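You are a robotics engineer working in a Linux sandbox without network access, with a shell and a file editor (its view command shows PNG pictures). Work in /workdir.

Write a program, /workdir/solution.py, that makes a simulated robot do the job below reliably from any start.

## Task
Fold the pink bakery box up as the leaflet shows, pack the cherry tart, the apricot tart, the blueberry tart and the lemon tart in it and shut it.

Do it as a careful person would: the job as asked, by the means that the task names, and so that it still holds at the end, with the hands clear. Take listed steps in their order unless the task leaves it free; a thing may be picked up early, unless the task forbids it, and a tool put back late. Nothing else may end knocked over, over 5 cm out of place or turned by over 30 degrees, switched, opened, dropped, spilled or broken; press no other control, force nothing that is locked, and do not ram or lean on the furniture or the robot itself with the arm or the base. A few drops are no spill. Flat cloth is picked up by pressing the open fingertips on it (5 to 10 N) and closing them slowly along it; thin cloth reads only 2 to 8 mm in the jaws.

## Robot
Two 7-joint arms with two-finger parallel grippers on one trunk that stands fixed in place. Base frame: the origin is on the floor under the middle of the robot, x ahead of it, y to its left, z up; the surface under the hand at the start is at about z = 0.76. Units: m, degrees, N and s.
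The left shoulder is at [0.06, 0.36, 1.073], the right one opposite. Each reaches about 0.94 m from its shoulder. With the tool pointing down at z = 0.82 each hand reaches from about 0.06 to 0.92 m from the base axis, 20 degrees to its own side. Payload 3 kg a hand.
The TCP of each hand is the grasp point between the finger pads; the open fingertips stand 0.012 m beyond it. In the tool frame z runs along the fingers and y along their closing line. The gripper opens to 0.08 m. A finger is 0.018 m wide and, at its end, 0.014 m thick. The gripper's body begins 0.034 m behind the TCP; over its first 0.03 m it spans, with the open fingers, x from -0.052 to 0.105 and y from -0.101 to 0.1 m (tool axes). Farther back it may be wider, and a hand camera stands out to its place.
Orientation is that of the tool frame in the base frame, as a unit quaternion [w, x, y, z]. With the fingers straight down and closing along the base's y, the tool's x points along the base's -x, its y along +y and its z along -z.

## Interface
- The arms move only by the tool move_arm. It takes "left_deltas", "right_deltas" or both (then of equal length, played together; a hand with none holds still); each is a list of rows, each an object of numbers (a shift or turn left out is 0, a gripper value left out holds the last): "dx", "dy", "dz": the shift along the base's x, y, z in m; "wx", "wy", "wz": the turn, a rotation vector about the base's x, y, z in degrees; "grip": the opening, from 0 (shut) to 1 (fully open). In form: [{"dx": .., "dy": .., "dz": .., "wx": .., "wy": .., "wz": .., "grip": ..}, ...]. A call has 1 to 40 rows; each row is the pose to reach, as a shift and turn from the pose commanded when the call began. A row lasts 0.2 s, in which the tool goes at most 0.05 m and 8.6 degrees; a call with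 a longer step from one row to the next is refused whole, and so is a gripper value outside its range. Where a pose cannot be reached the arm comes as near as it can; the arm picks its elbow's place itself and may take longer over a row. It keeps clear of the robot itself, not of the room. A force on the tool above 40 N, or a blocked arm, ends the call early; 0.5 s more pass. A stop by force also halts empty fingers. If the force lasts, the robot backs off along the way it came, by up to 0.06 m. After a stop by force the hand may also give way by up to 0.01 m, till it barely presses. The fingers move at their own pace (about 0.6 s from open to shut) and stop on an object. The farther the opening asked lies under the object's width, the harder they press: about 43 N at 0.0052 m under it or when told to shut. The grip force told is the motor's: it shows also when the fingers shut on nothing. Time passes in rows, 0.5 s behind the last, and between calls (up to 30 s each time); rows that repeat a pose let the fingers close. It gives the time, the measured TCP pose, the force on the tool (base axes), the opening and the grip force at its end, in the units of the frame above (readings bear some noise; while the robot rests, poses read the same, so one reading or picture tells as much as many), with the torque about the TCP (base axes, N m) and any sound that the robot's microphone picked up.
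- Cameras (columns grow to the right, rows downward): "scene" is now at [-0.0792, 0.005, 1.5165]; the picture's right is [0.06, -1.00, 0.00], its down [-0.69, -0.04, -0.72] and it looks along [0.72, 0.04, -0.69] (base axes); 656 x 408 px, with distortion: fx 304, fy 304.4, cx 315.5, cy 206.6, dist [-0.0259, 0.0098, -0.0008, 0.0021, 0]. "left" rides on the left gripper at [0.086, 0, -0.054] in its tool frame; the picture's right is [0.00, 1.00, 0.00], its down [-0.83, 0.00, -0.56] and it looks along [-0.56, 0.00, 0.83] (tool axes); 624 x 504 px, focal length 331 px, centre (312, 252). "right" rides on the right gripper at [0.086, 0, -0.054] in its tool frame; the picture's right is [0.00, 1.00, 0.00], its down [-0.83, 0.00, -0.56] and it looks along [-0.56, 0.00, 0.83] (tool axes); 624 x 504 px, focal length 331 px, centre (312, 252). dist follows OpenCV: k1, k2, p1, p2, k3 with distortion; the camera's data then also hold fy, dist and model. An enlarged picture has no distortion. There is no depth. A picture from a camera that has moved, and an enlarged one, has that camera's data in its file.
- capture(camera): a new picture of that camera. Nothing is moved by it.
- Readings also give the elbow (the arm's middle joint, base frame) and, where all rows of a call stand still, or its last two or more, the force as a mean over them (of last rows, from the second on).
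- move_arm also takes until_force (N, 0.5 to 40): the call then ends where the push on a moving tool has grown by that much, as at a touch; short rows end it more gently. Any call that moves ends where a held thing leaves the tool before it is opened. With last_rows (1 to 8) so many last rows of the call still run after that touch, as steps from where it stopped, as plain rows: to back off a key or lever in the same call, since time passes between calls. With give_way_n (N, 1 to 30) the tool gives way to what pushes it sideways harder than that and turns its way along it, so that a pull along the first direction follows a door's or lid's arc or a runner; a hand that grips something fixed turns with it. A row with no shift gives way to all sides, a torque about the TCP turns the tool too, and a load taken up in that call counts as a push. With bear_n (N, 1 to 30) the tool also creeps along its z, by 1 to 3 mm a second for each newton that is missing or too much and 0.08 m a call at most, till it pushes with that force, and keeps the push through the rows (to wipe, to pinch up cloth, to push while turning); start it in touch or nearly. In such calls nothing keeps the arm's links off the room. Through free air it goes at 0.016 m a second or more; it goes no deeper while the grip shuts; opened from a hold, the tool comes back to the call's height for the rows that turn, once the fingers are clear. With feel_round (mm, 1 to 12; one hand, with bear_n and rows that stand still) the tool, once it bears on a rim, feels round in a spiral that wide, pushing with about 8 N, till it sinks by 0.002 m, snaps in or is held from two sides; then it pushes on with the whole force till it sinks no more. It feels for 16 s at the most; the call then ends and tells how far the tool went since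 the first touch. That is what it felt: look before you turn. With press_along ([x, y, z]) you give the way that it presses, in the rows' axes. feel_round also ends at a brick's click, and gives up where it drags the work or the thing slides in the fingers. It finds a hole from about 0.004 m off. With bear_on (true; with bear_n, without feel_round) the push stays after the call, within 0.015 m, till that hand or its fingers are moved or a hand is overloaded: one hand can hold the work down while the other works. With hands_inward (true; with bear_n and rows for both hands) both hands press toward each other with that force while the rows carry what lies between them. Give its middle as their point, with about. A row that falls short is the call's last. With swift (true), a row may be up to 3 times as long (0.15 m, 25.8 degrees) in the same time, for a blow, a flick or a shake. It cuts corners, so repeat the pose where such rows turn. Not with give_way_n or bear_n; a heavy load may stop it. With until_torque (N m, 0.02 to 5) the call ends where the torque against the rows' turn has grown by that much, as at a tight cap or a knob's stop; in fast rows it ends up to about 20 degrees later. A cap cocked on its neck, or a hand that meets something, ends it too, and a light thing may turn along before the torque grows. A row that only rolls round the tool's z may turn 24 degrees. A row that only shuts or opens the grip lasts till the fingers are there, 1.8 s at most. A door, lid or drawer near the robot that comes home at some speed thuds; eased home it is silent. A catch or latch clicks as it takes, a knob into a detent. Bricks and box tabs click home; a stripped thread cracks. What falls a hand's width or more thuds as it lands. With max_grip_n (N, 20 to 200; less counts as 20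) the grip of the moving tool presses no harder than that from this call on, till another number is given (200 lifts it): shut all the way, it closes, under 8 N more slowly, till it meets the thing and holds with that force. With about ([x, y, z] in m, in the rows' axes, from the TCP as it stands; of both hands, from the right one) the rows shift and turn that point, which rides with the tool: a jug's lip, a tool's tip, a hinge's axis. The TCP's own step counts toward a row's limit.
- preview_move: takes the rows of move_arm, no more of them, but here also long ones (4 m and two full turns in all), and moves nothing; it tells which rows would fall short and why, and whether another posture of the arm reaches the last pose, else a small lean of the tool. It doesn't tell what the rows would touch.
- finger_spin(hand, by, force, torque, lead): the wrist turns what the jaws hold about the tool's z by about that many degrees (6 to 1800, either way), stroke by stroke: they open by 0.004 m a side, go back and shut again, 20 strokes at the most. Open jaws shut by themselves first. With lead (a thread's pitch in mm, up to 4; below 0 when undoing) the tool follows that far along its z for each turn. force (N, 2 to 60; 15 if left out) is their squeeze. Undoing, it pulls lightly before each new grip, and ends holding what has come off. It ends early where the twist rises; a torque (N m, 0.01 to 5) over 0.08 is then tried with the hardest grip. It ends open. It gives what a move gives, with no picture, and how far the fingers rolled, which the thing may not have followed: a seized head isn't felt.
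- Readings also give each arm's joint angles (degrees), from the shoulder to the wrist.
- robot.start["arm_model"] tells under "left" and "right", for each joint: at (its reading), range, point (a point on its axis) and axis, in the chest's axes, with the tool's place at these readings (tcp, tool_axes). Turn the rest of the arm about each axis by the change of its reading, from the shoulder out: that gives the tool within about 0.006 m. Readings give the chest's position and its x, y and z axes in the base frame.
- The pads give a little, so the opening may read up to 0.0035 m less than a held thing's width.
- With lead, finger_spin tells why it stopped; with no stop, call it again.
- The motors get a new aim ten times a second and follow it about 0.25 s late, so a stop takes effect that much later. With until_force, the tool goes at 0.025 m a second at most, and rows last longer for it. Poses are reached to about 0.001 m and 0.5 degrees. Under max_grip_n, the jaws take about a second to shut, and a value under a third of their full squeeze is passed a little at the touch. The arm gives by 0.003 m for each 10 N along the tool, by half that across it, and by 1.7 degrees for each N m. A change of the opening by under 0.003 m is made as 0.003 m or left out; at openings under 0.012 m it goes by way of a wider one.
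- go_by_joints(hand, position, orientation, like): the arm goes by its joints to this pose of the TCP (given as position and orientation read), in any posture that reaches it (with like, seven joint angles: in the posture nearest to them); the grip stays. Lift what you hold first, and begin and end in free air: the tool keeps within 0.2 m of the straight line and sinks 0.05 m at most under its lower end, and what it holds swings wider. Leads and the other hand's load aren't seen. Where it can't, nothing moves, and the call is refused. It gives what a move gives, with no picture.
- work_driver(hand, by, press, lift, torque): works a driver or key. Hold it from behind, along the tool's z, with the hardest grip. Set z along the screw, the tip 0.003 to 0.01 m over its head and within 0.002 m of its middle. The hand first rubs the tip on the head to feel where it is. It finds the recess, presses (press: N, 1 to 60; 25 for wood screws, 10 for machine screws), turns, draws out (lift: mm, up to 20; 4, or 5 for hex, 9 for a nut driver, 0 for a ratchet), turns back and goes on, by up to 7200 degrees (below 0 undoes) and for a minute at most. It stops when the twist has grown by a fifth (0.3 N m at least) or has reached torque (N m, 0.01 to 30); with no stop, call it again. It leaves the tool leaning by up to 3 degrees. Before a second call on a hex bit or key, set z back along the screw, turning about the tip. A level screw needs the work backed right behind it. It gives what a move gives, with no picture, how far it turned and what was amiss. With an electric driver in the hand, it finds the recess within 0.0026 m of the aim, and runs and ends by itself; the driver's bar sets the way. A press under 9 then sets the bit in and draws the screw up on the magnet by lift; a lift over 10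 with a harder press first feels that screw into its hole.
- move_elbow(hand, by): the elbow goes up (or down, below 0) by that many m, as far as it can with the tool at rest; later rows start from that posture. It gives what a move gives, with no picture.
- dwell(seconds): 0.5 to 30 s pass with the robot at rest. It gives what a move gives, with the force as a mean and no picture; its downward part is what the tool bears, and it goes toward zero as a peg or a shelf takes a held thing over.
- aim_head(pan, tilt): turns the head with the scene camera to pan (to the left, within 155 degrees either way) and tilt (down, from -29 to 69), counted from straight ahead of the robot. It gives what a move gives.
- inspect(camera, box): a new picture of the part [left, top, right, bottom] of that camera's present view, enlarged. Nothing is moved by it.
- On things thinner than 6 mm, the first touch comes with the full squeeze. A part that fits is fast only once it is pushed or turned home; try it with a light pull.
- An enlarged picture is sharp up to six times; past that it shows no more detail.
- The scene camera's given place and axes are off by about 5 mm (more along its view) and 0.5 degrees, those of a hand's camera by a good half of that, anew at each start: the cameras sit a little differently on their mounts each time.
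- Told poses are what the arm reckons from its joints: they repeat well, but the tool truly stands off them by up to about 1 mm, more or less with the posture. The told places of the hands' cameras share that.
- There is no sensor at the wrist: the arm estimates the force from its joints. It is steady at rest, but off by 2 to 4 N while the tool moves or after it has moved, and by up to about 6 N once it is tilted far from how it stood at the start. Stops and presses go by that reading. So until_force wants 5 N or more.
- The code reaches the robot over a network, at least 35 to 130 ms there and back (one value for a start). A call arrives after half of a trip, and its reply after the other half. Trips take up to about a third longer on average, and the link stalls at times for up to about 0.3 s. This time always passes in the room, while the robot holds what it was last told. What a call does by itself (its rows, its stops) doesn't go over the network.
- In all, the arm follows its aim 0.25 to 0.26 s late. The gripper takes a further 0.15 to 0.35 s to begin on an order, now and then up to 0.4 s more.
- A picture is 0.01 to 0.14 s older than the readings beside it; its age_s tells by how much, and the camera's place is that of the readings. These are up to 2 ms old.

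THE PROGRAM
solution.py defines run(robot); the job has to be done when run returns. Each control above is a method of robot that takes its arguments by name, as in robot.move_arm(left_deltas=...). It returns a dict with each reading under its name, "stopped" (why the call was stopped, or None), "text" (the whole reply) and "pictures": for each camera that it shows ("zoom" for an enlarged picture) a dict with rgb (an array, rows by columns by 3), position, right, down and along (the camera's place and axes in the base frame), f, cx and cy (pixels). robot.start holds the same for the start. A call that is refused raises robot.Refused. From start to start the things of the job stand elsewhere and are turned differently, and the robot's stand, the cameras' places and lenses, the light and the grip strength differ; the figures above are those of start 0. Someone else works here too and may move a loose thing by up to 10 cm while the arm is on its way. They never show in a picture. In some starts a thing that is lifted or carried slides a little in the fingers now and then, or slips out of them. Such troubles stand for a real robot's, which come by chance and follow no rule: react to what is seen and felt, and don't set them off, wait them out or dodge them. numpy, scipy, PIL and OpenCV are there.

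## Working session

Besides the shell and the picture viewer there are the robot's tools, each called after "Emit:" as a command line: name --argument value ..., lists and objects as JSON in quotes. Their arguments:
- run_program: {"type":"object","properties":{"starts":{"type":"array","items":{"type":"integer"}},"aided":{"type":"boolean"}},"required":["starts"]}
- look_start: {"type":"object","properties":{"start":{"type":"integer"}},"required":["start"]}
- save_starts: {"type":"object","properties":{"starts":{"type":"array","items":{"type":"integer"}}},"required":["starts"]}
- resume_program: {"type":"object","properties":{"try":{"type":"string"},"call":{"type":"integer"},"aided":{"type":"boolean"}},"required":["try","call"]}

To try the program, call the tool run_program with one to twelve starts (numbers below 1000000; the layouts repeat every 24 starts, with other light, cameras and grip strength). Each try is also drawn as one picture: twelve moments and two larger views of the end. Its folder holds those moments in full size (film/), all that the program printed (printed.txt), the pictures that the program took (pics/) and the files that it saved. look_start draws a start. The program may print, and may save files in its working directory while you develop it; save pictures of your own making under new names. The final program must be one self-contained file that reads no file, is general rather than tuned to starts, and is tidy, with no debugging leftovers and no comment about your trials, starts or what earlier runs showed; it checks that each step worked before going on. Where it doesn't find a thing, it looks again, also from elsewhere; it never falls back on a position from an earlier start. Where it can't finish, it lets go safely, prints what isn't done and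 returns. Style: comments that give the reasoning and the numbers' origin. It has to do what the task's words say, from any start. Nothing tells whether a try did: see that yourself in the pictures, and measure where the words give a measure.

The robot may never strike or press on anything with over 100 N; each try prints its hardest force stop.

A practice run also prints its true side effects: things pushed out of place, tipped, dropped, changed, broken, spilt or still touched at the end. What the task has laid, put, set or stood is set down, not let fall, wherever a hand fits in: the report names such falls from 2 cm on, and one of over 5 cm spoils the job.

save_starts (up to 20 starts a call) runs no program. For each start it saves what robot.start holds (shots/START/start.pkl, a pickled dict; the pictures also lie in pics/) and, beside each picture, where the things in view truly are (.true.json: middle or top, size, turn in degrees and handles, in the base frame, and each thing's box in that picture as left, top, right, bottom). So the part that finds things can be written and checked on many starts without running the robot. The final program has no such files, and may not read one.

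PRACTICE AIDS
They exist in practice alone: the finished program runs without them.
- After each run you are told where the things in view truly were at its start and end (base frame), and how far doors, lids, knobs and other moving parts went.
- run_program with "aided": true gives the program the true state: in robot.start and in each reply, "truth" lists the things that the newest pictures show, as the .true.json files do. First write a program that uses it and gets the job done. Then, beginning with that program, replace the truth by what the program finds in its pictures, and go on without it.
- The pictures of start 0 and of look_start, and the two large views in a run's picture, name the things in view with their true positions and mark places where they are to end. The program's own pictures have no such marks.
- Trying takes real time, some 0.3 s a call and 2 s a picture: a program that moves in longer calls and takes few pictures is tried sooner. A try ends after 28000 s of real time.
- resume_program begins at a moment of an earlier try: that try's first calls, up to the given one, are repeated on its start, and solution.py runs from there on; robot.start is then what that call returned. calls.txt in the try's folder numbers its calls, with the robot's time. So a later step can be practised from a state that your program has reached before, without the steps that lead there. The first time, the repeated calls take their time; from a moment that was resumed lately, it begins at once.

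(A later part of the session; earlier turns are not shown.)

Emit:
run_program --starts '[0,7,19,20]' --aided true

```text
start 0: the program ran to its end; ended at 437 s after 202 calls; force stops 1, the hardest at 45 N; side effects: none; picture: runs/054_start0/film.png
truly, at the start (base frame, m): pink bakery box middle [0.686, -0.222, 0.761], turned 2.0 degrees; cherry tart middle [0.727, 0.36, 0.774], turned -85.0 degrees; pink bakery box inside top [0.686, -0.22, 0.763], turned 2.0 degrees; apricot tart middle [0.734, 0.272, 0.774], turned -62.0 degrees; blueberry tart middle [0.655, 0.354, 0.774], turned -39.0 degrees; lemon tart middle [0.662, 0.267, 0.774], turned -16.0 degrees; measure button middle [0.657, 0.497, 0.789], slid to -0.0 (shut 0.0, open 0.003); tin tart tray middle [0.695, 0.313, 0.766], turned -85.0 degrees; laser measure middle [0.675, 0.5, 0.773], turned 8.0 degrees; pink bakery box left back ear middle [0.566, -0.124, 0.761], turned to 0.0 degrees (shut 90.0, open 0.0); pink bakery box left side middle [0.569, -0.226, 0.761], turned to -0.0 degrees (shut 90.0, open 0.0); pink bakery box left lid wing middle [0.573, -0.023, 0.761], turned to 0.0 degrees (shut 90.0, open 0.0); pink bakery box back wall middle [0.683, -0.12, 0.761], turned to -0.0 degrees (shut 90.0, open 0.0); pink bakery box lid middle [0.679, -0.023, 0.761], turned to 0.0 degrees (shut 90.0, open 0.0); pink bakery box left front ear middle [0.573, -0.329, 0.761], turned to -0.0 degrees (shut 90.0, open 0.0); pink bakery box lid flap middle [0.676, 0.07, 0.761], turned to 0.0 degrees (shut 90.0, open 0.0)
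truly, at the end (base frame, m): pink bakery box middle [0.666, -0.224, 0.762], turned 2.0 degrees; cherry tart middle [0.727, 0.36, 0.774], turned -85.0 degrees; pink bakery box inside top [0.666, -0.222, 0.763], turned 2.0 degrees; apricot tart middle [0.734, 0.272, 0.774], turned -62.0 degrees; blueberry tart middle [0.655, 0.354, 0.774], turned -39.0 degrees; lemon tart middle [0.662, 0.267, 0.774], turned -16.0 degrees; pink bakery box left front ear middle [0.605, -0.307, 0.787], turned to 74.3 degrees (shut 90.0, open 0.0); pink bakery box inner wall middle [0.671, -0.382, 0.771], turned to -1.2 degrees (shut 90.0, open 0.0); pink bakery box wall top middle [0.67, -0.355, 0.763], turned to 18.7 degrees (shut 90.0, open 0.0); tin tart tray middle [0.695, 0.313, 0.766], turned -85.0 degrees; pink bakery box lid flap middle [0.655, 0.068, 0.761], turned to 0.0 degrees (shut 90.0, open 0.0); pink bakery box front wall middle [0.669, -0.326, 0.762], turned to 0.0 degrees (shut 90.0, open 0.0); pink bakery box left side middle [0.574, -0.227, 0.787], turned to 89.8 degrees (shut 90.0, open 0.0); pink bakery box left lid wing middle [0.552, -0.025, 0.762], turned to 0.1 degrees (shut 90.0, open 0.0); pink bakery box right front ear middle [0.733, -0.302, 0.788], turned to 74.3 degrees (shut 90.0, open 0.0); pink bakery box lid middle [0.658, -0.024, 0.761], turned to -0.0 degrees (shut 90.0, open 0.0)
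truly, parts that move: measure button slides from 0 (shut) to 3 (open) mm: -0 at the start, -0 to -0 on the way, -0 at the end; pink bakery box left back ear turns from 90 (shut) to 0 (open) degrees: 0 at the start, -54.2 to 147.5 on the way, 86.8 at the end; pink bakery box left side turns from 90 (shut) to 0 (open) degrees: -0 at the start, -0.1 to 155.1 on the way, 89.8 at the end; pink bakery box left lid wing turns from 90 (shut) to 0 (open) degrees: 0 at the start, 0 to 0.1 on the way, 0.1 at the end; pink bakery box back wall turns from 90 (shut) to 0 (open) degrees: -0 at the start, -0.6 to -0 on the way, -0 at the end; pink bakery box lid turns from 90 (shut) to 0 (open) degrees: 0 at the start, -0.1 to 0 on the way, -0 at the end; pink bakery box left front ear turns from 90 (shut) to 0 (open) degrees: -0 at the start, -53.8 to 78 on the way, 74.3 at the end; pink bakery box lid flap turns from 90 (shut) to 0 (open) degrees: 0 at the start, 0 to 0.3 on the way, 0 at the end

start 7: the program ran to its end; ended at 482 s after 230 calls; force stops 1, the hardest at 43 N; side effects: none; picture: runs/054_start7/film.png
truly, at the start (base frame, m): pink bakery box middle [0.735, -0.255, 0.761], turned -163.0 degrees; cherry tart middle [0.833, 0.321, 0.774], turned -98.0 degrees; pink bakery box inside top [0.735, -0.257, 0.763], turned -163.0 degrees; apricot tart middle [0.821, 0.234, 0.774], turned -75.0 degrees; blueberry tart middle [0.762, 0.331, 0.774], turned -52.0 degrees; lemon tart middle [0.749, 0.244, 0.774], turned -29.0 degrees; pink bakery box right front ear middle [0.592, -0.192, 0.761], turned to -0.0 degrees (shut 90.0, open 0.0); pink bakery box right side middle [0.623, -0.29, 0.761], turned to -0.0 degrees (shut 90.0,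 open 0.0); pink bakery box front wall middle [0.704, -0.158, 0.761], turned to -0.0 degrees (shut 90.0, open 0.0); pink bakery box wall top middle [0.696, -0.13, 0.761], turned to -0.0 degrees (shut 90.0, open 0.0); pink bakery box right back ear middle [0.653, -0.387, 0.761], turned to 0.0 degrees (shut 90.0, open 0.0); pink bakery box inner wall middle [0.687, -0.103, 0.761], turned to -0.0 degrees (shut 90.0, open 0.0); tin tart tray middle [0.791, 0.283, 0.766], turned -98.0 degrees; pink bakery box back wall middle [0.765, -0.353, 0.761], turned to -0.0 degrees (shut 90.0, open 0.0); measure button middle [0.707, 0.497, 0.789], slid to -0.0 (shut 0.0, open 0.003); pink bakery box right lid wing middle [0.693, -0.48, 0.761], turned to 0.0 degrees (shut 90.0, open 0.0)
truly, at the end (base frame, m): pink bakery box middle [0.722, -0.296, 0.762], turned 2.0 degrees; cherry tart middle [0.833, 0.321, 0.774], turned -98.0 degrees; pink bakery box inside top [0.722, -0.294, 0.763], turned 2.0 degrees; apricot tart middle [0.821, 0.234, 0.774], turned -75.0 degrees; blueberry tart middle [0.762, 0.331, 0.774], turned -52.0 degrees; lemon tart middle [0.749, 0.244, 0.774], turned -29.0 degrees; pink bakery box left front ear middle [0.661, -0.379, 0.788], turned to 74.3 degrees (shut 90.0, open 0.0); pink bakery box inner wall middle [0.727, -0.451, 0.782], turned to 1.1 degrees (shut 90.0, open 0.0); pink bakery box wall top middle [0.726, -0.426, 0.768], turned to 23.2 degrees (shut 90.0, open 0.0); pink bakery box lid flap middle [0.714, -0.004, 0.762], turned to 0.0 degrees (shut 90.0, open 0.0); pink bakery box left lid wing middle [0.61, -0.097, 0.762], turned to 0.1 degrees (shut 90.0, open 0.0); pink bakery box left side middle [0.63, -0.298, 0.787], turned to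 88.3 degrees (shut 90.0, open 0.0); pink bakery box front wall middle [0.725, -0.398, 0.764], turned to 5.5 degrees (shut 90.0, open 0.0); yellow t-shirt middle [0.752, -0.779, 0.798], its own corners (two of the hem, then the upper outer ends) [[0.69, -0.778, 0.767], [0.745, -0.772, 0.766], [0.784, -0.873, 0.766], [0.709, -0.707, 0.766]], the middle of its top edge [0.84, -0.798, 0.767], 20% lying open; pink bakery box lid middle [0.716, -0.097, 0.762], turned to -0.0 degrees (shut 90.0, open 0.0); pink bakery box right front ear middle [0.79, -0.375, 0.789], turned to 74.1 degrees (shut 90.0, open 0.0)
truly, parts that move: pink bakery box right front ear turns from 90 (shut) to 0 (open) degrees: -0 at the start, -45.5 to 78.1 on the way, 74.1 at the end; pink bakery box right side turns from 90 (shut) to 0 (open) degrees: -0 at the start, -0 to 152.7 on the way, 86.3 at the end; pink bakery box front wall turns from 90 (shut) to 0 (open) degrees: -0 at the start, -0 to 7.2 on the way, 5.5 at the end; pink bakery box wall top turns from 90 (shut) to 0 (open) degrees: -0 at the start, -0.2 to 38.5 on the way, 23.2 at the end; pink bakery box right back ear turns from 90 (shut) to 0 (open) degrees: 0 at the start, -45.9 to 148.6 on the way, 87.4 at the end; pink bakery box inner wall turns from 90 (shut) to 0 (open) degrees: -0 at the start, -0.9 to 14.5 on the way, 1.1 at the end; pink bakery box back wall turns from 90 (shut) to 0 (open) degrees: -0 at the start, -0.5 to 0.2 on the way, 0 at the end; measure button slides from 0 (shut) to 3 (open) mm: -0 at the start, -0 to -0 on the way, -0 at the end

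start 19: the program ran to its end; ended at 128 s after 71 calls; force stops 1, the hardest at 70 N; side effects: none; picture: runs/054_start19/film.png
truly, at the start (base frame, m): pink bakery box middle [0.768, -0.326, 0.761], turned 153.0 degrees; cherry tart middle [0.71, -0.052, 0.774], turned 90.0 degrees; pink bakery box inside top [0.767, -0.327, 0.763], turned 153.0 degrees; apricot tart middle [0.71, 0.036, 0.774], turned 113.0 degrees; blueberry tart middle [0.782, -0.052, 0.774], turned 136.0 degrees; lemon tart middle [0.782, 0.036, 0.774], turned 159.0 degrees; measure button middle [0.657, 0.297, 0.789], slid to -0.0 (shut 0.0, open 0.003); tin tart tray middle [0.746, -0.008, 0.766], turned 90.0 degrees; laser measure middle [0.675, 0.3, 0.773], turned 8.0 degrees; pink bakery box right back ear middle [0.618, -0.364, 0.761], turned to 0.0 degrees (shut 90.0, open 0.0); glass water bottle middle [0.985, 0.215, 0.912], turned 20.0 degrees; pink bakery box right lid wing middle [0.582, -0.459, 0.761], turned to 0.0 degrees (shut 90.0, open 0.0); pink bakery box right side middle [0.663, -0.273, 0.761], turned to 0.0 degrees (shut 90.0, open 0.0); pink bakery box right front ear middle [0.709, -0.182, 0.761], turned to -0.0 degrees (shut 90.0, open 0.0); pink bakery box inner wall middle [0.839, -0.183, 0.761], turned to -0.0 degrees (shut 90.0, open 0.0); pink bakery box back wall middle [0.722, -0.417, 0.761], turned to -0.0 degrees (shut 90.0, open 0.0)
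truly, at the end (base frame, m): pink bakery box middle [0.623, -0.287, 0.762], turned 153.0 degrees; cherry tart middle [0.706, -0.046, 0.774], turned 88.0 degrees; pink bakery box inside top [0.622, -0.289, 0.763], turned 153.0 degrees; apricot tart middle [0.709, 0.041, 0.774], turned 111.0 degrees; blueberry tart middle [0.778, -0.049, 0.774], turned 134.0 degrees; lemon tart middle [0.781, 0.039, 0.774], turned 157.0 degrees; pink bakery box lid flap middle [0.491, -0.547, 0.761], turned to 0.0 degrees (shut 90.0, open 0.0); pink bakery box lid middle [0.533, -0.465, 0.762], turned to 0.0 degrees (shut 90.0, open 0.0); pink bakery box left lid wing middle [0.626, -0.516, 0.762], turned to 0.0 degrees (shut 90.0, open 0.0); pink bakery box right lid wing middle [0.437, -0.42, 0.762], turned to 0.0 degrees (shut 90.0, open 0.0); pink bakery box back wall middle [0.577, -0.379, 0.762], turned to -0.0 degrees (shut 90.0, open 0.0); pink bakery box left back ear middle [0.678, -0.429, 0.775], turned to 0.0 degrees (shut 90.0, open 0.0); laser measure middle [0.675, 0.3, 0.773], turned 8.0 degrees; pink bakery box right back ear middle [0.473, -0.325, 0.762], turned to 0.0 degrees (shut 90.0, open 0.0); pink bakery box left side middle [0.724, -0.339, 0.775], turned to 31.0 degrees (shut 90.0, open 0.0); tin tart tray middle [0.744, -0.004, 0.766], turned 88.0 degrees
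truly, parts that move: measure button slides from 0 (shut) to 3 (open) mm: -0 at the start, -0 to -0 on the way, -0 at the end; pink bakery box right back ear turns from 90 (shut) to 0 (open) degrees: 0 at the start, 0 to 0 on the way, 0 at the end; pink bakery box right lid wing turns from 90 (shut) to 0 (open) degrees: 0 at the start, 0 to 0 on the way, 0 at the end; pink bakery box right side turns from 90 (shut) to 0 (open) degrees: 0 at the start, 0 to 0 on the way, 0 at the end; pink bakery box right front ear turns from 90 (shut) to 0 (open) degrees: -0 at the start, -0 to -0 on the way, 0 at the end; pink bakery box inner wall turns from 90 (shut) to 0 (open) degrees: -0 at the start, -0 to 0.1 on the way, 0.1 at the end; pink bakery box back wall turns from 90 (shut) to 0 (open) degrees: -0 at the start, -0 to -0 on the way, -0 at the end; pink bakery box lid turns from 90 (shut) to 0 (open) degrees: 0 at the start, 0 to 0 on the way, 0 at the end

start 20: the program ran to its end; ended at 640 s after 309 calls; force stops 3, the hardest at 49 N; side effects: none; picture: runs/054_start20/film.png
truly, at the start (base frame, m): pink bakery box middle [0.748, -0.23, 0.761], turned 16.0 degrees; cherry tart middle [0.734, 0.272, 0.774], turned -21.0 degrees; pink bakery box inside top [0.748, -0.229, 0.763], turned 16.0 degrees; apricot tart middle [0.816, 0.24, 0.774], turned 2.0 degrees; blueberry tart middle [0.707, 0.205, 0.774], turned 25.0 degrees; lemon tart middle [0.789, 0.173, 0.774], turned 48.0 degrees; tin tart tray middle [0.761, 0.222, 0.766], turned -21.0 degrees; pink bakery box left side middle [0.636, -0.262, 0.761], turned to -0.0 degrees (shut 90.0, open 0.0); measure button middle [0.707, 0.447, 0.789], slid to -0.0 (shut 0.0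, open 0.003); pink bakery box lid flap middle [0.67, 0.05, 0.761], turned to 0.0 degrees (shut 90.0, open 0.0); pink bakery box left front ear middle [0.663, -0.361, 0.761], turned to -0.0 degrees (shut 90.0, open 0.0); pink bakery box left back ear middle [0.608, -0.164, 0.761], turned to 0.0 degrees (shut 90.0, open 0.0); laser measure middle [0.725, 0.45, 0.773], turned 8.0 degrees; pink bakery box front wall middle [0.776, -0.329, 0.761], turned to -0.0 degrees (shut 90.0, open 0.0); pink bakery box back wall middle [0.721, -0.132, 0.761], turned to -0.0 degrees (shut 90.0, open 0.0); pink bakery box wall top middle [0.784, -0.357, 0.761], turned to -0.0 degrees (shut 90.0, open 0.0)
truly, at the end (base frame, m): pink bakery box middle [0.717, -0.304, 0.762], turned 1.0 degrees; cherry tart middle [0.734, 0.272, 0.774], turned -21.0 degrees; pink bakery box inside top [0.717, -0.303, 0.763], turned 1.0 degrees; apricot tart middle [0.816, 0.24, 0.774], turned 2.0 degrees; blueberry tart middle [0.707, 0.205, 0.774], turned 25.0 degrees; lemon tart middle [0.789, 0.173, 0.774], turned 48.0 degrees; pink bakery box left front ear middle [0.655, -0.387, 0.787], turned to 74.1 degrees (shut 90.0, open 0.0); pink bakery box inner wall middle [0.719, -0.448, 0.79], turned to 0.6 degrees (shut 90.0, open 0.0); pink bakery box wall top middle [0.719, -0.434, 0.765], turned to 59.4 degrees (shut 90.0, open 0.0); pink bakery box left side middle [0.625, -0.306, 0.787], turned to 89.5 degrees (shut 90.0, open 0.0); pink bakery box front wall middle [0.719, -0.407, 0.762], turned to 0.5 degrees (shut 90.0, open 0.0); pink bakery box lid flap middle [0.713, -0.013, 0.761], turned to 0.0 degrees (shut 90.0, open 0.0); tin tart tray middle [0.761, 0.222, 0.766], turned -21.0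 degrees; pink bakery box left lid wing middle [0.608, -0.104, 0.762], turned to 0.0 degrees (shut 90.0, open 0.0); pink bakery box right front ear middle [0.783, -0.384, 0.788], turned to 74.3 degrees (shut 90.0, open 0.0); pink bakery box lid middle [0.714, -0.105, 0.762], turned to -0.0 degrees (shut 90.0, open 0.0)
truly, parts that move: pink bakery box left side turns from 90 (shut) to 0 (open) degrees: -0 at the start, -1 to 152.6 on the way, 89.5 at the end; measure button slides from 0 (shut) to 3 (open) mm: -0 at the start, -0 to -0 on the way, -0 at the end; pink bakery box lid flap turns from 90 (shut) to 0 (open) degrees: 0 at the start, 0 to 0.4 on the way, 0 at the end; pink bakery box left front ear turns from 90 (shut) to 0 (open) degrees: -0 at the start, -45 to 84 on the way, 74.1 at the end; pink bakery box left back ear turns from 90 (shut) to 0 (open) degrees: 0 at the start, -45.4 to 146.9 on the way, 86.4 at the end; pink bakery box front wall turns from 90 (shut) to 0 (open) degrees: -0 at the start, -0 to 14.1 on the way, 0.5 at the end; pink bakery box back wall turns from 90 (shut) to 0 (open) degrees: -0 at the start, -0.8 to 0.1 on the way, 0 at the end; pink bakery box wall top turns from 90 (shut) to 0 (open) degrees: -0 at the start, -0 to 120.7 on the way, 59.4 at the end
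```

```bash
cd /workdir; for s in 0 7 19; do echo "#### $s"; cut -c1-220 runs/054_start$s/log.txt; done
```

```text
#### 0
== find the blank and the tarts call 0 t 0
== lift the sides call 15 t 26
 look 17 (0.688 -0.223 2.2) s0.97 err 2.1 -1.0 0.2 tilt 0 
 look 25 (0.653 -0.223 0.1) s0.98 err 1.2 -1.1 0.1 tilt 0 
 look 31 (0.654 -0.223 0.0) s1.00 err 1.5 -1.2 0.0 tilt 0 
 look 47 (0.654 -0.225 -0.4) s0.98 err 1.7 -0.9 0.6 tilt 0 *rs=31/31
 look 63 (0.659 -0.224 0.9) s0.99 err 1.8 -0.9 -0.1 tilt 0 *ls=33/30
== stand the sides up call 65 t 123
 look 71 (0.655 -0.223 0.5) s0.98 err 0.9 -1.0 0.5 tilt 0 ls=33/30
 look 79 (0.661 -0.223 1.5) s0.92 err 1.9 -1.2 0.5 tilt 0 *ls=95/92 *lfe=-27 *lbe=-27/-26
 look 87 (0.660 -0.223 1.3) s0.92 err 0.7 -0.4 0.3 tilt 0 ls=95/92 *rs=91/88 *rfe=-13/-13 *rbe=-12/-13
== fold the ears in call 89 t 193
 look 91 (0.657 -0.223 1.2) s0.93 err 0.9 -0.9 0.2 tilt 0 ls=95/92
 look 97 (0.658 -0.223 1.1) s0.95 err 1.6 -1.0 0.1 tilt 0 rs=91/88
 look 105 (0.660 -0.224 1.4) s0.92 err 0.8 -1.2 0.4 tilt 0 rs=92/88 *rfe=79/74
 look 113 (0.661 -0.224 1.5) s0.93 err 0.8 -1.2 0.5 tilt 0 *lfe=77 rs=92/88 rfe=79/74
 look 122 (0.662 -0.225 1.6) s0.93 err 1.2 -1.4 -0.4 tilt 0 *lbe=89/87 rs=92/88 rfe=79/74
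 look 131 (0.664 -0.227 2.1) s0.92 err 1.3 -2.0 0.1 tilt 0 rs=92/89 rfe=79/74 *rbe=90/87
== roll the front wall in call 133 t 304
 look 135 (0.663 -0.224 2.2) s0.90 err 1.1 -0.7 0.2 tilt 0 rs=92/89 rfe=79/74 rbe=90/87
 look 141 (0.665 -0.224 2.4) s0.91 err 1.3 -1.0 0.4 tilt 0 ls=94/90 rs=92/88 rfe=79/74 rbe=90/87
  >> 170 l grip<let_go<fold_front<_a ['stopped in row 1 (left hand): the force on the tool passed its limit at 45 N (the readings are from after the stop); the commanded']
Trying to roll the front wall in: stopped in row 1 (left hand): the force on the tool passed its limit at 45 N (the readings are from after the stop).
 look 175 (0.666 -0.223 2.1) s0.69 err 0.2 0.9 0.1 tilt 0 front=91/0 top=90/19 inner=90/-1 ls=94/90 lfe=77/74 rfe=79/74 rbe=91/87
== fold the wings call 175 t 385
Trying to fold the wings: the right hand did not get hold of the card.
 look 182 (0.665 -0.223 2.0) s0.62 err -1.1 0.5 0.0 tilt 0 front=92/0 top=90/19 inner=90/-1 ls=95/90 lfe=78/74 rfe=79/74 rbe=91/87
Trying to fold the wings: the right hand did not get hold of the card.
 look 189 (0.666 -0.223 2.1) s0.63 err 0.3 0.9 0.1 tilt 0 front=93/0 top=90/19 inner=90/-1 ls=94/90 lfe=78/74 rfe=79/74 rbe=91/87
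Trying to fold the wings: the right hand did not get hold of the card.
 look 196 (0.667 -0.223 2.0) s0.64 err 0.6 0.9 0.0 tilt 0 front=94/0 top=90/19 inner=90/-1 ls=94/90 lfe=78/74 rfe=79/74 rbe=91/87
Trying to fold the wings: the right hand did not get hold of the card.
Stopped: could not fold the wings. Not done: fold the wings; fold the flap; raise the back wall; pack the cherry tart; pack the apricot tart; pack the blueberry tart; pack the lemon tart; shut the lid.
END t 436.5 calls 202
#### 7
== find the blank and the tarts call 0 t 0
== lift the sides call 17 t 26
 look 19 (0.735 -0.256 -162.7) s0.99 err 0.5 -1.1 0.3 tilt 0 
 look 27 (0.673 -0.266 -160.4) s1.00 err 1.4 -1.5 -0.4 tilt 0 
 look 35 (0.679 -0.291 -159.9) s1.00 err 0.8 -0.5 0.1 tilt 0 
 look 41 (0.680 -0.292 -159.9) s0.99 err 0.6 -1.1 0.1 tilt 0 
 look 57 (0.680 -0.294 -160.6) s1.00 err 1.6 -1.5 0.4 tilt 0 *ls=30/31
 look 73 (0.684 -0.294 -159.2) s0.97 err 0.9 -1.5 -0.2 tilt 0 *rs=34/30
== stand the sides up call 75 t 142
 look 82 (0.680 -0.291 -159.5) s0.97 err 1.1 -1.3 0.5 tilt 0 rs=34/30
 look 90 (0.686 -0.291 -158.2) s0.95 err 1.5 -1.5 -0.2 tilt 0 *rs=94/90 *rfe=-19/-21 *rbe=15/-22
 look 98 (0.684 -0.293 -159.0) s0.92 err 1.5 -1.8 0.0 tilt 0 *ls=91/88 *lfe=-12/-12 *lbe=-12/-12 rs=94/90 rbe=16/-22
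== fold the ears in call 100 t 215
 look 108 (0.711 -0.297 0.3) s0.90 err 0.9 -0.8 0.3 tilt 0 ls=91/88 rs=93/90 rbe=16/-22
 look 110 (0.711 -0.298 0.3) s0.92 err 0.8 -1.7 0.3 tilt 0 ls=91/88 rs=93/90 rbe=16/-22
 look 116 (0.711 -0.298 0.2) s0.90 err 0.4 -1.6 0.2 tilt 0 rs=93/90 rbe=16/-22
 look 124 (0.713 -0.298 0.4) s0.87 err 0.3 -1.3 0.4 tilt 0 *rfe=78/74 rbe=16/-21
 look 132 (0.713 -0.298 0.4) s0.88 err 0.3 -1.4 0.4 tilt 0 *lfe=77/74 rs=93/90 rfe=78/74 rbe=16/-21
 look 141 (0.714 -0.300 0.2) s0.88 err 0.7 -1.2 0.2 tilt 0 lfe=78/74 *lbe=89/87 rs=94/90 rfe=78/74 rbe=16/-21
 look 150 (0.716 -0.301 0.6) s0.89 err 0.5 -0.7 -0.4 tilt 0 lfe=78/74 rs=93/90 rfe=78/74 *rbe=91/88
== roll the front wall in call 152 t 347
 look 154 (0.714 -0.298 0.6) s0.89 err 0.6 -1.0 -0.4 tilt 0 lfe=78/74 rs=93/90 rfe=79/74 rbe=91/88
 look 160 (0.715 -0.298 0.8) s0.91 err 0.7 -1.3 -0.2 tilt 0 ls=94/91 lfe=78/74 rs=93/90 rfe=79/74 rbe=91/88
 look 192 (0.718 -0.297 1.2) s0.09 err 0.7 -0.2 0.2 tilt 0 *front=-7/3 *inner=-33 ls=92/88 lfe=78/74 rs=90/86 rfe=79/74 rbe=91/87
 look 194 (0.718 -0.310 1.3) s0.62 err 1.0 -13.4 0.3 tilt 0 front=-7/3 ls=92/88 lfe=78/74 rs=89/86 rfe=79/74 rbe=91/87
 look 200 (0.719 -0.311 1.5) s0.61 err 1.4 -14.2 0.5 tilt 0 front=-8/3 top=89/22 ls=94/90 lfe=78/74 rs=90/86 rfe=79/74 rbe=91/87
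Trying to roll the front wall in: the panel's edge was not felt.
  >> 207 l grip<let_go<withdraw<_a ['stopped in row 1 (left hand): the force on the tool passed its limit at 43 N (the readings are from after the stop); the commanded']
Trying to roll the front wall in: stopped in row 1 (left hand): the force on the tool passed its limit at 43 N (the readings are from after the stop).
 look 212 (0.720 -0.309 1.6) s0.58 err 0.3 -13.1 -0.4 tilt 0 front=-7/6 top=89/23 inner=-34/1 ls=92/89 lfe=78/74 rs=89/86 rfe=79/74 rbe=91/87
 look 214 (0.720 -0.309 1.6) s0.60 err 0.4 -13.0 -0.4 tilt 0 front=-6/6 top=89/23 inner=-34/1 ls=92/89 lfe=78/74 rs=90/86 rfe=79/74 rbe=91/87
 look 220 (0.722 -0.309 1.5) s0.65 err 0.9 -13.0 0.5 tilt 0 front=-6/6 top=89/23 ls=94/90 lfe=78/74 rs=90/86 rfe=79/74 rbe=91/87
Trying to roll the front wall in: the panel's edge was not felt.
Stopped: could not roll the front wall in. Not done: roll the front wall in; fold the wings; fold the flap; raise the back wall; pack the cherry tart; pack the apricot tart; pack the blueberry tart; pack the lemon tart; 
END t 482.2 calls 230
#### 19
== find the blank and the tarts call 0 t 0
== lift the sides call 15 t 26
 look 17 (0.769 -0.325 153.5) s0.98 err 0.6 0.8 0.5 tilt 0 
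 look 25 (0.624 -0.287 153.7) s0.98 err 0.9 0.5 -0.3 tilt 0 
  >> 26 l fly<travel<touch_down<pin<lift_sides<_a ['left hand out of reach, approached as far as the arm can: row 9 (row 9: the arm would meet the other arm; short by 0.013 m and 1.0']
  >> 27 l enter<touch_down<pin<lift_sides<_a ['left hand out of reach, approached as far as the arm can: row 1 (row 1: the arm would meet the other arm; short by 0.004 m and 0.0']
Trying to lift the sides: the left hand found no card to press on.
 look 31 (0.624 -0.287 153.7) s0.97 err 0.7 0.5 -0.3 tilt 0 
 look 33 (0.624 -0.287 153.7) s0.99 err 0.6 0.5 -0.3 tilt 0 
  >> 34 l fly<travel<touch_down<pin<lift_sides<_a ['left hand out of reach, approached as far as the arm can: row 10 (row 10: the arm would meet the other arm; short by 0.011 m and 1']
 look 39 (0.625 -0.288 153.6) s0.63 err 1.0 0.0 -0.4 tilt 0 
 look 55 (0.625 -0.287 153.1) s0.59 err 1.9 0.9 0.1 tilt 0 *ls=32/31
  >> 56 r fly<travel<pry<lift_sides<_a ['right hand out of reach, approached as far as the arm can: row 5 (row 5: the arm would meet the other arm; short by 0.031 m and 7.', 'the left forearm leant on something, up to 21
Trying to lift the sides: stopped in row 5 (left hand): the force on the tool passed its limit at 70 N (the readings are from after the stop) (forearm on the other arm).
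  >> 58 l rise<clear<let_go<withdraw<_a ['left hand out of reach, approached as far as the arm can: row 4 (row 4: the arm would meet the other arm; short by 0.026 m and 0.0', 'stopped in row 4 (left hand): the arm was bl
Trying to lift the sides: stopped in row 4 (left hand): the arm was blocked (arm near the other arm).
  >> 60 l rise<clear<let_go<withdraw<_a ['left hand out of reach, approached as far as the arm can: row 1 (row 1: the arm would meet the other arm; short by 0.004 m and 0.0']
  >> 61 l rise<clear<travel<park<withdraw<_a ['left hand out of reach, approached as far as the arm can: row 1 (row 1: the arm would meet the other arm; short by 0.006 m and 0.0']
 look 64 (0.624 -0.287 153.2) s0.97 err 1.0 -0.1 0.2 tilt 0 
 look 66 (0.624 -0.287 153.2) s0.97 err 1.2 0.0 0.2 tilt 0 
  >> 67 l fly<travel<touch_down<pin<lift_sides<_a ['left hand out of reach, approached as far as the arm can: row 10 (row 10: the arm would meet the other arm; short by 0.012 m and 1']
  >> 68 l enter<touch_down<pin<lift_sides<_a ['left hand out of reach, approached as far as the arm can: row 4 (row 4: the arm would meet the other arm; short by 0.005 m and 0.0']
Trying to lift the sides: the left hand found no card to press on.
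Stopped: could not lift the sides. Not done: lift the sides; stand the sides up; fold the ears in; roll the front wall in; fold the wings; fold the flap; raise the back wall; pack the cherry tart; pack the apricot tart; 
END t 127.9 calls 71
```

```bash
cd /workdir && ls && wc -l src/* && cat src/p1_arms.py
```

```text
bld.sh
dv.py
ex
feas.py
kin.py
lay.py
lib.py
lib0.py
mk.sh
mock.py
mont.py
pics
pr.sh
prim.py
runs
shots
solution.py
src
start0
sub.py
t.py
vis.py
  195 src/p1_arms.py
  276 src/p2_eyes.py
  129 src/p3_watch.py
  432 src/p4_fold.py
  287 src/p5_pack.py
 1319 total
"""Fold the pink bakery box, pack the four tarts in it and shut it.

Card springs back by about 40 % of a fold, so every panel is bent well past its place while
the other hand pins the blank. The box is followed by fitting a hinged model of it to the
pink outline in the hand cameras' pictures. Units: m, degrees, N.
"""
import itertools
import re

import cv2
import numpy as np
from scipy.spatial.transform import Rotation

X, Y, Z = np.eye(3)
DOWN = np.diag([-1.0, 1.0, -1.0])   # fingers down, closing along y, camera toward the robot
HANDS = ("left", "right")
OTHER = {"left": "right", "right": "left"}

# The gripper, from the robot's description.
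TIP = 0.012        # the fingertips stand this far beyond the TCP
FINGER = 0.0135    # thickness of a fingertip along the closing line
FULL = 0.08        # widest opening
CAMERA = np.array([0.086, 0.0, -0.054])


class Snag(Exception):
    """A step did not go as planned; it may be tried again after a new look."""


class GiveUp(Exception):
    """The job cannot be finished."""


def sin(degrees):
    return np.sin(np.radians(degrees))


def cos(degrees):
    return np.cos(np.radians(degrees))


def wrap(degrees, middle=0.0):
    """The same direction within 180 degrees of middle."""
    return (degrees - middle + 180) % 360 - 180 + middle


def turn(vector):
    """Matrix of a rotation vector in degrees."""
    return Rotation.from_rotvec(np.radians(vector)).as_matrix()


def turn_vector(matrix):
    return np.degrees(Rotation.from_matrix(matrix).as_rotvec())


def upright(yaw):
    """Fingers straight down, turned by yaw from DOWN."""
    return turn(Z * yaw) @ DOWN


class Arms:
    """Absolute waypoints on top of move_arm's relative rows."""

    def __init__(self, robot):
        self.robot = robot
        self.reply = robot.start
        chest = np.array(robot.start["chest position"])
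        self.shoulder = {hand: chest + robot.start["arm_model"][hand]["point"][1] for hand in HANDS}
        self.aim = {hand: self.pose(hand) for hand in HANDS}
        self.clicks = 0

    def pose(self, hand):
        w, x, y, z = self.reply[hand + "_orientation"]
        return np.array(self.reply[hand + "_position"]), Rotation.from_quat([x, y, z, w]).as_matrix()

    def opening(self, hand):
        return self.reply[hand + "_opening"]

    def slack(self, hand, place, axes):
        """Reach to spare at a pose. By the arm model the wrist lies 0.21 m behind the TCP and
        0.088 m beside the tool's axis, and gets 0.72 m from the shoulder at the most."""
        away = place - 0.21 * axes[:, 2] - self.shoulder[hand]
        along = away @ axes[:, 2]
        return 0.71 - np.hypot(along, np.sqrt((away ** 2).sum(-1) - along ** 2) - 0.088)

    def yaw_range(self, hand, place):
        """Yaws that the last joint allows here, with 15 degrees to spare at each end."""
        away = place - self.shoulder[hand]
        low, high = (-106, 196) if hand == "right" else (-196, 106)
        return np.degrees(np.arctan2(away[1], away[0])) + np.array([low, high])

    def lean_and_yaw(self, hand, place, axes):
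        """Splits an orientation, so that turns can be led the way round that the wrist allows."""
        side = np.cross(-Z, axes[:, 2])
        lean = side * np.degrees(np.arccos(min(1.0, -axes[2, 2]))) / max(np.linalg.norm(side), 1e-9)
        flat = turn(lean).T @ axes @ DOWN
        yaw = np.degrees(np.arctan2(flat[1, 0], flat[0, 0]))
        return np.append(lean, wrap(yaw, self.yaw_range(hand, place).mean()))

    def rows(self, hand, way, step):
        """Waypoints (place, axes[, opening]) cut into rows of at most step and 8 degrees."""
        place, axes = self.aim[hand]
        angles = self.lean_and_yaw(hand, place, axes)
        rows = []
        for goal, goal_axes, *opening in way:
            goal_angles = self.lean_and_yaw(hand, goal, goal_axes)
            change = goal_angles - angles
            sweep = np.linalg.norm(change[:3]) + abs(change[3])
            count = int(max(np.linalg.norm(goal - place) / step, sweep / 8.2) - 1e-6) + 1
            for part in np.arange(1, count + 1) / count:
                now = angles + change * part
                rows.append((place + (goal - place) * part, turn(now[:3]) @ upright(now[3]), opening))
            place, angles = goal, goal_angles
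        return rows

    def play(self, rows, loaded=False, **options):
        """Plays rows, given per hand. True if until_force ended them; other stops are snags."""
        while any(rows.values()):
            deltas = {hand: [] for hand in rows}
            for hand in rows:
                place, axes = self.aim[hand]
                for goal, goal_axes, opening in rows[hand][:40]:
                    spin = turn_vector(goal_axes @ axes.T)
                    if np.linalg.norm(spin) > 170:
                        break
                    row = dict(zip(("dx", "dy", "dz", "wx", "wy", "wz"), [*(goal - place), *spin]))
                    row.update({"grip": np.clip(width / FULL, 0, 1) for width in opening})
                    deltas[hand].append({key: float(value) for key, value in row.items()})
            done = min(map(len, deltas.values()))
            self.reply = self.robot.move_arm(
                **{hand + "_deltas": deltas[hand][:done] for hand in rows}, **options)
            text, stopped = self.reply["text"], self.reply["stopped"]
            self.clicks += sum(line.count("click") for line in text.splitlines() if line.startswith("heard"))
            # After a stop, a press or a pose out of reach the robot's aim is no longer the last row.
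            lost = stopped or "bear_n" in options or "out of reach" in text
            for hand in rows:
                self.aim[hand] = self.pose(hand) if lost else rows[hand][done - 1][:2]
            if stopped and "as much as was asked" in stopped:
                return True
            if stopped and "left the tool" in stopped and not loaded:
                # Card that slides off a pushing finger is reported like a lost load: go on.
                done = int(re.search(r"row (\d+)", stopped).group(1))
            elif stopped:
                raise Snag(stopped.split(";")[0])
            rows = {hand: rows[hand][done:] for hand in rows}
        return False

    def move(self, hand, way, step=0.045, **options):
        return self.play({hand: self.rows(hand, way, step)}, **options)

    def fly(self, hand, way, step=0.045):
        """A move that ends in free air, where the reading is the best knowledge of the aim."""
        self.move(hand, way, step)
        self.aim[hand] = self.pose(hand)

    def shift(self, hand, by, *opening, **options):
        place, axes = self.aim[hand]
        return self.move(hand, [(place + by, axes, *opening)], **options)

    def grip(self, hand, opening, **options):
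        self.move(hand, [(*self.aim[hand], opening)] * 2, **options)
        return self.opening(hand)

    def feel(self, hand, by, force=6):
        """Creeps until a touch. Stops act 0.25 s late, so 1.5 mm rows overrun by only 2 mm."""
        return self.shift(hand, by, step=0.0015, until_force=force)

    def enter(self, hand, place, axes):
        """Goes slowly to a pose among the card walls, where nothing should be touched."""
        if self.move(hand, [(place, axes)], step=0.005, until_force=10):
            raise Snag("the %s hand met something on its way in" % hand)
        self.aim[hand] = self.pose(hand)

    def bear(self, hand, force):
        """Presses down and keeps pressing while the other hand works."""
        self.shift(hand, -0.002 * Z, bear_n=force, bear_on=True, press_along=[0, 0, -1])

    def rise(self, hand, by, *opening):
        """Up and off the work; slowly at first, as a pressing hand is aimed 10 mm too deep."""
        place, axes = self.aim[hand]
        first = min(by, 0.018)
        rows = self.rows(hand, [(place + Z * first, axes, *opening)], 0.006)
        self.play({hand: rows + [(place + Z * height, axes, opening) for height in
                                 np.linspace(first, by, int((by - first) / 0.03) + 2)[1:]]})
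        self.aim[hand] = self.pose(hand)

    def view(self, hand, spot, yaw=0.0, lean=14.0):
        """Brings a hand's camera to spot, or as near as it reaches. The camera looks 34 degrees
        off the fingers; leaning the hand turns it toward straight down."""
        axes = turn(Z * yaw) @ turn(Y * lean) @ DOWN
        place = spot - axes @ CAMERA
        while self.slack(hand, place, axes) < 0.005:
            away = (place - self.shoulder[hand]) * [1, 1, 0]
            place = place - 0.005 * away / np.linalg.norm(away)
        self.fly(hand, [(place, axes, 0.0)])
```

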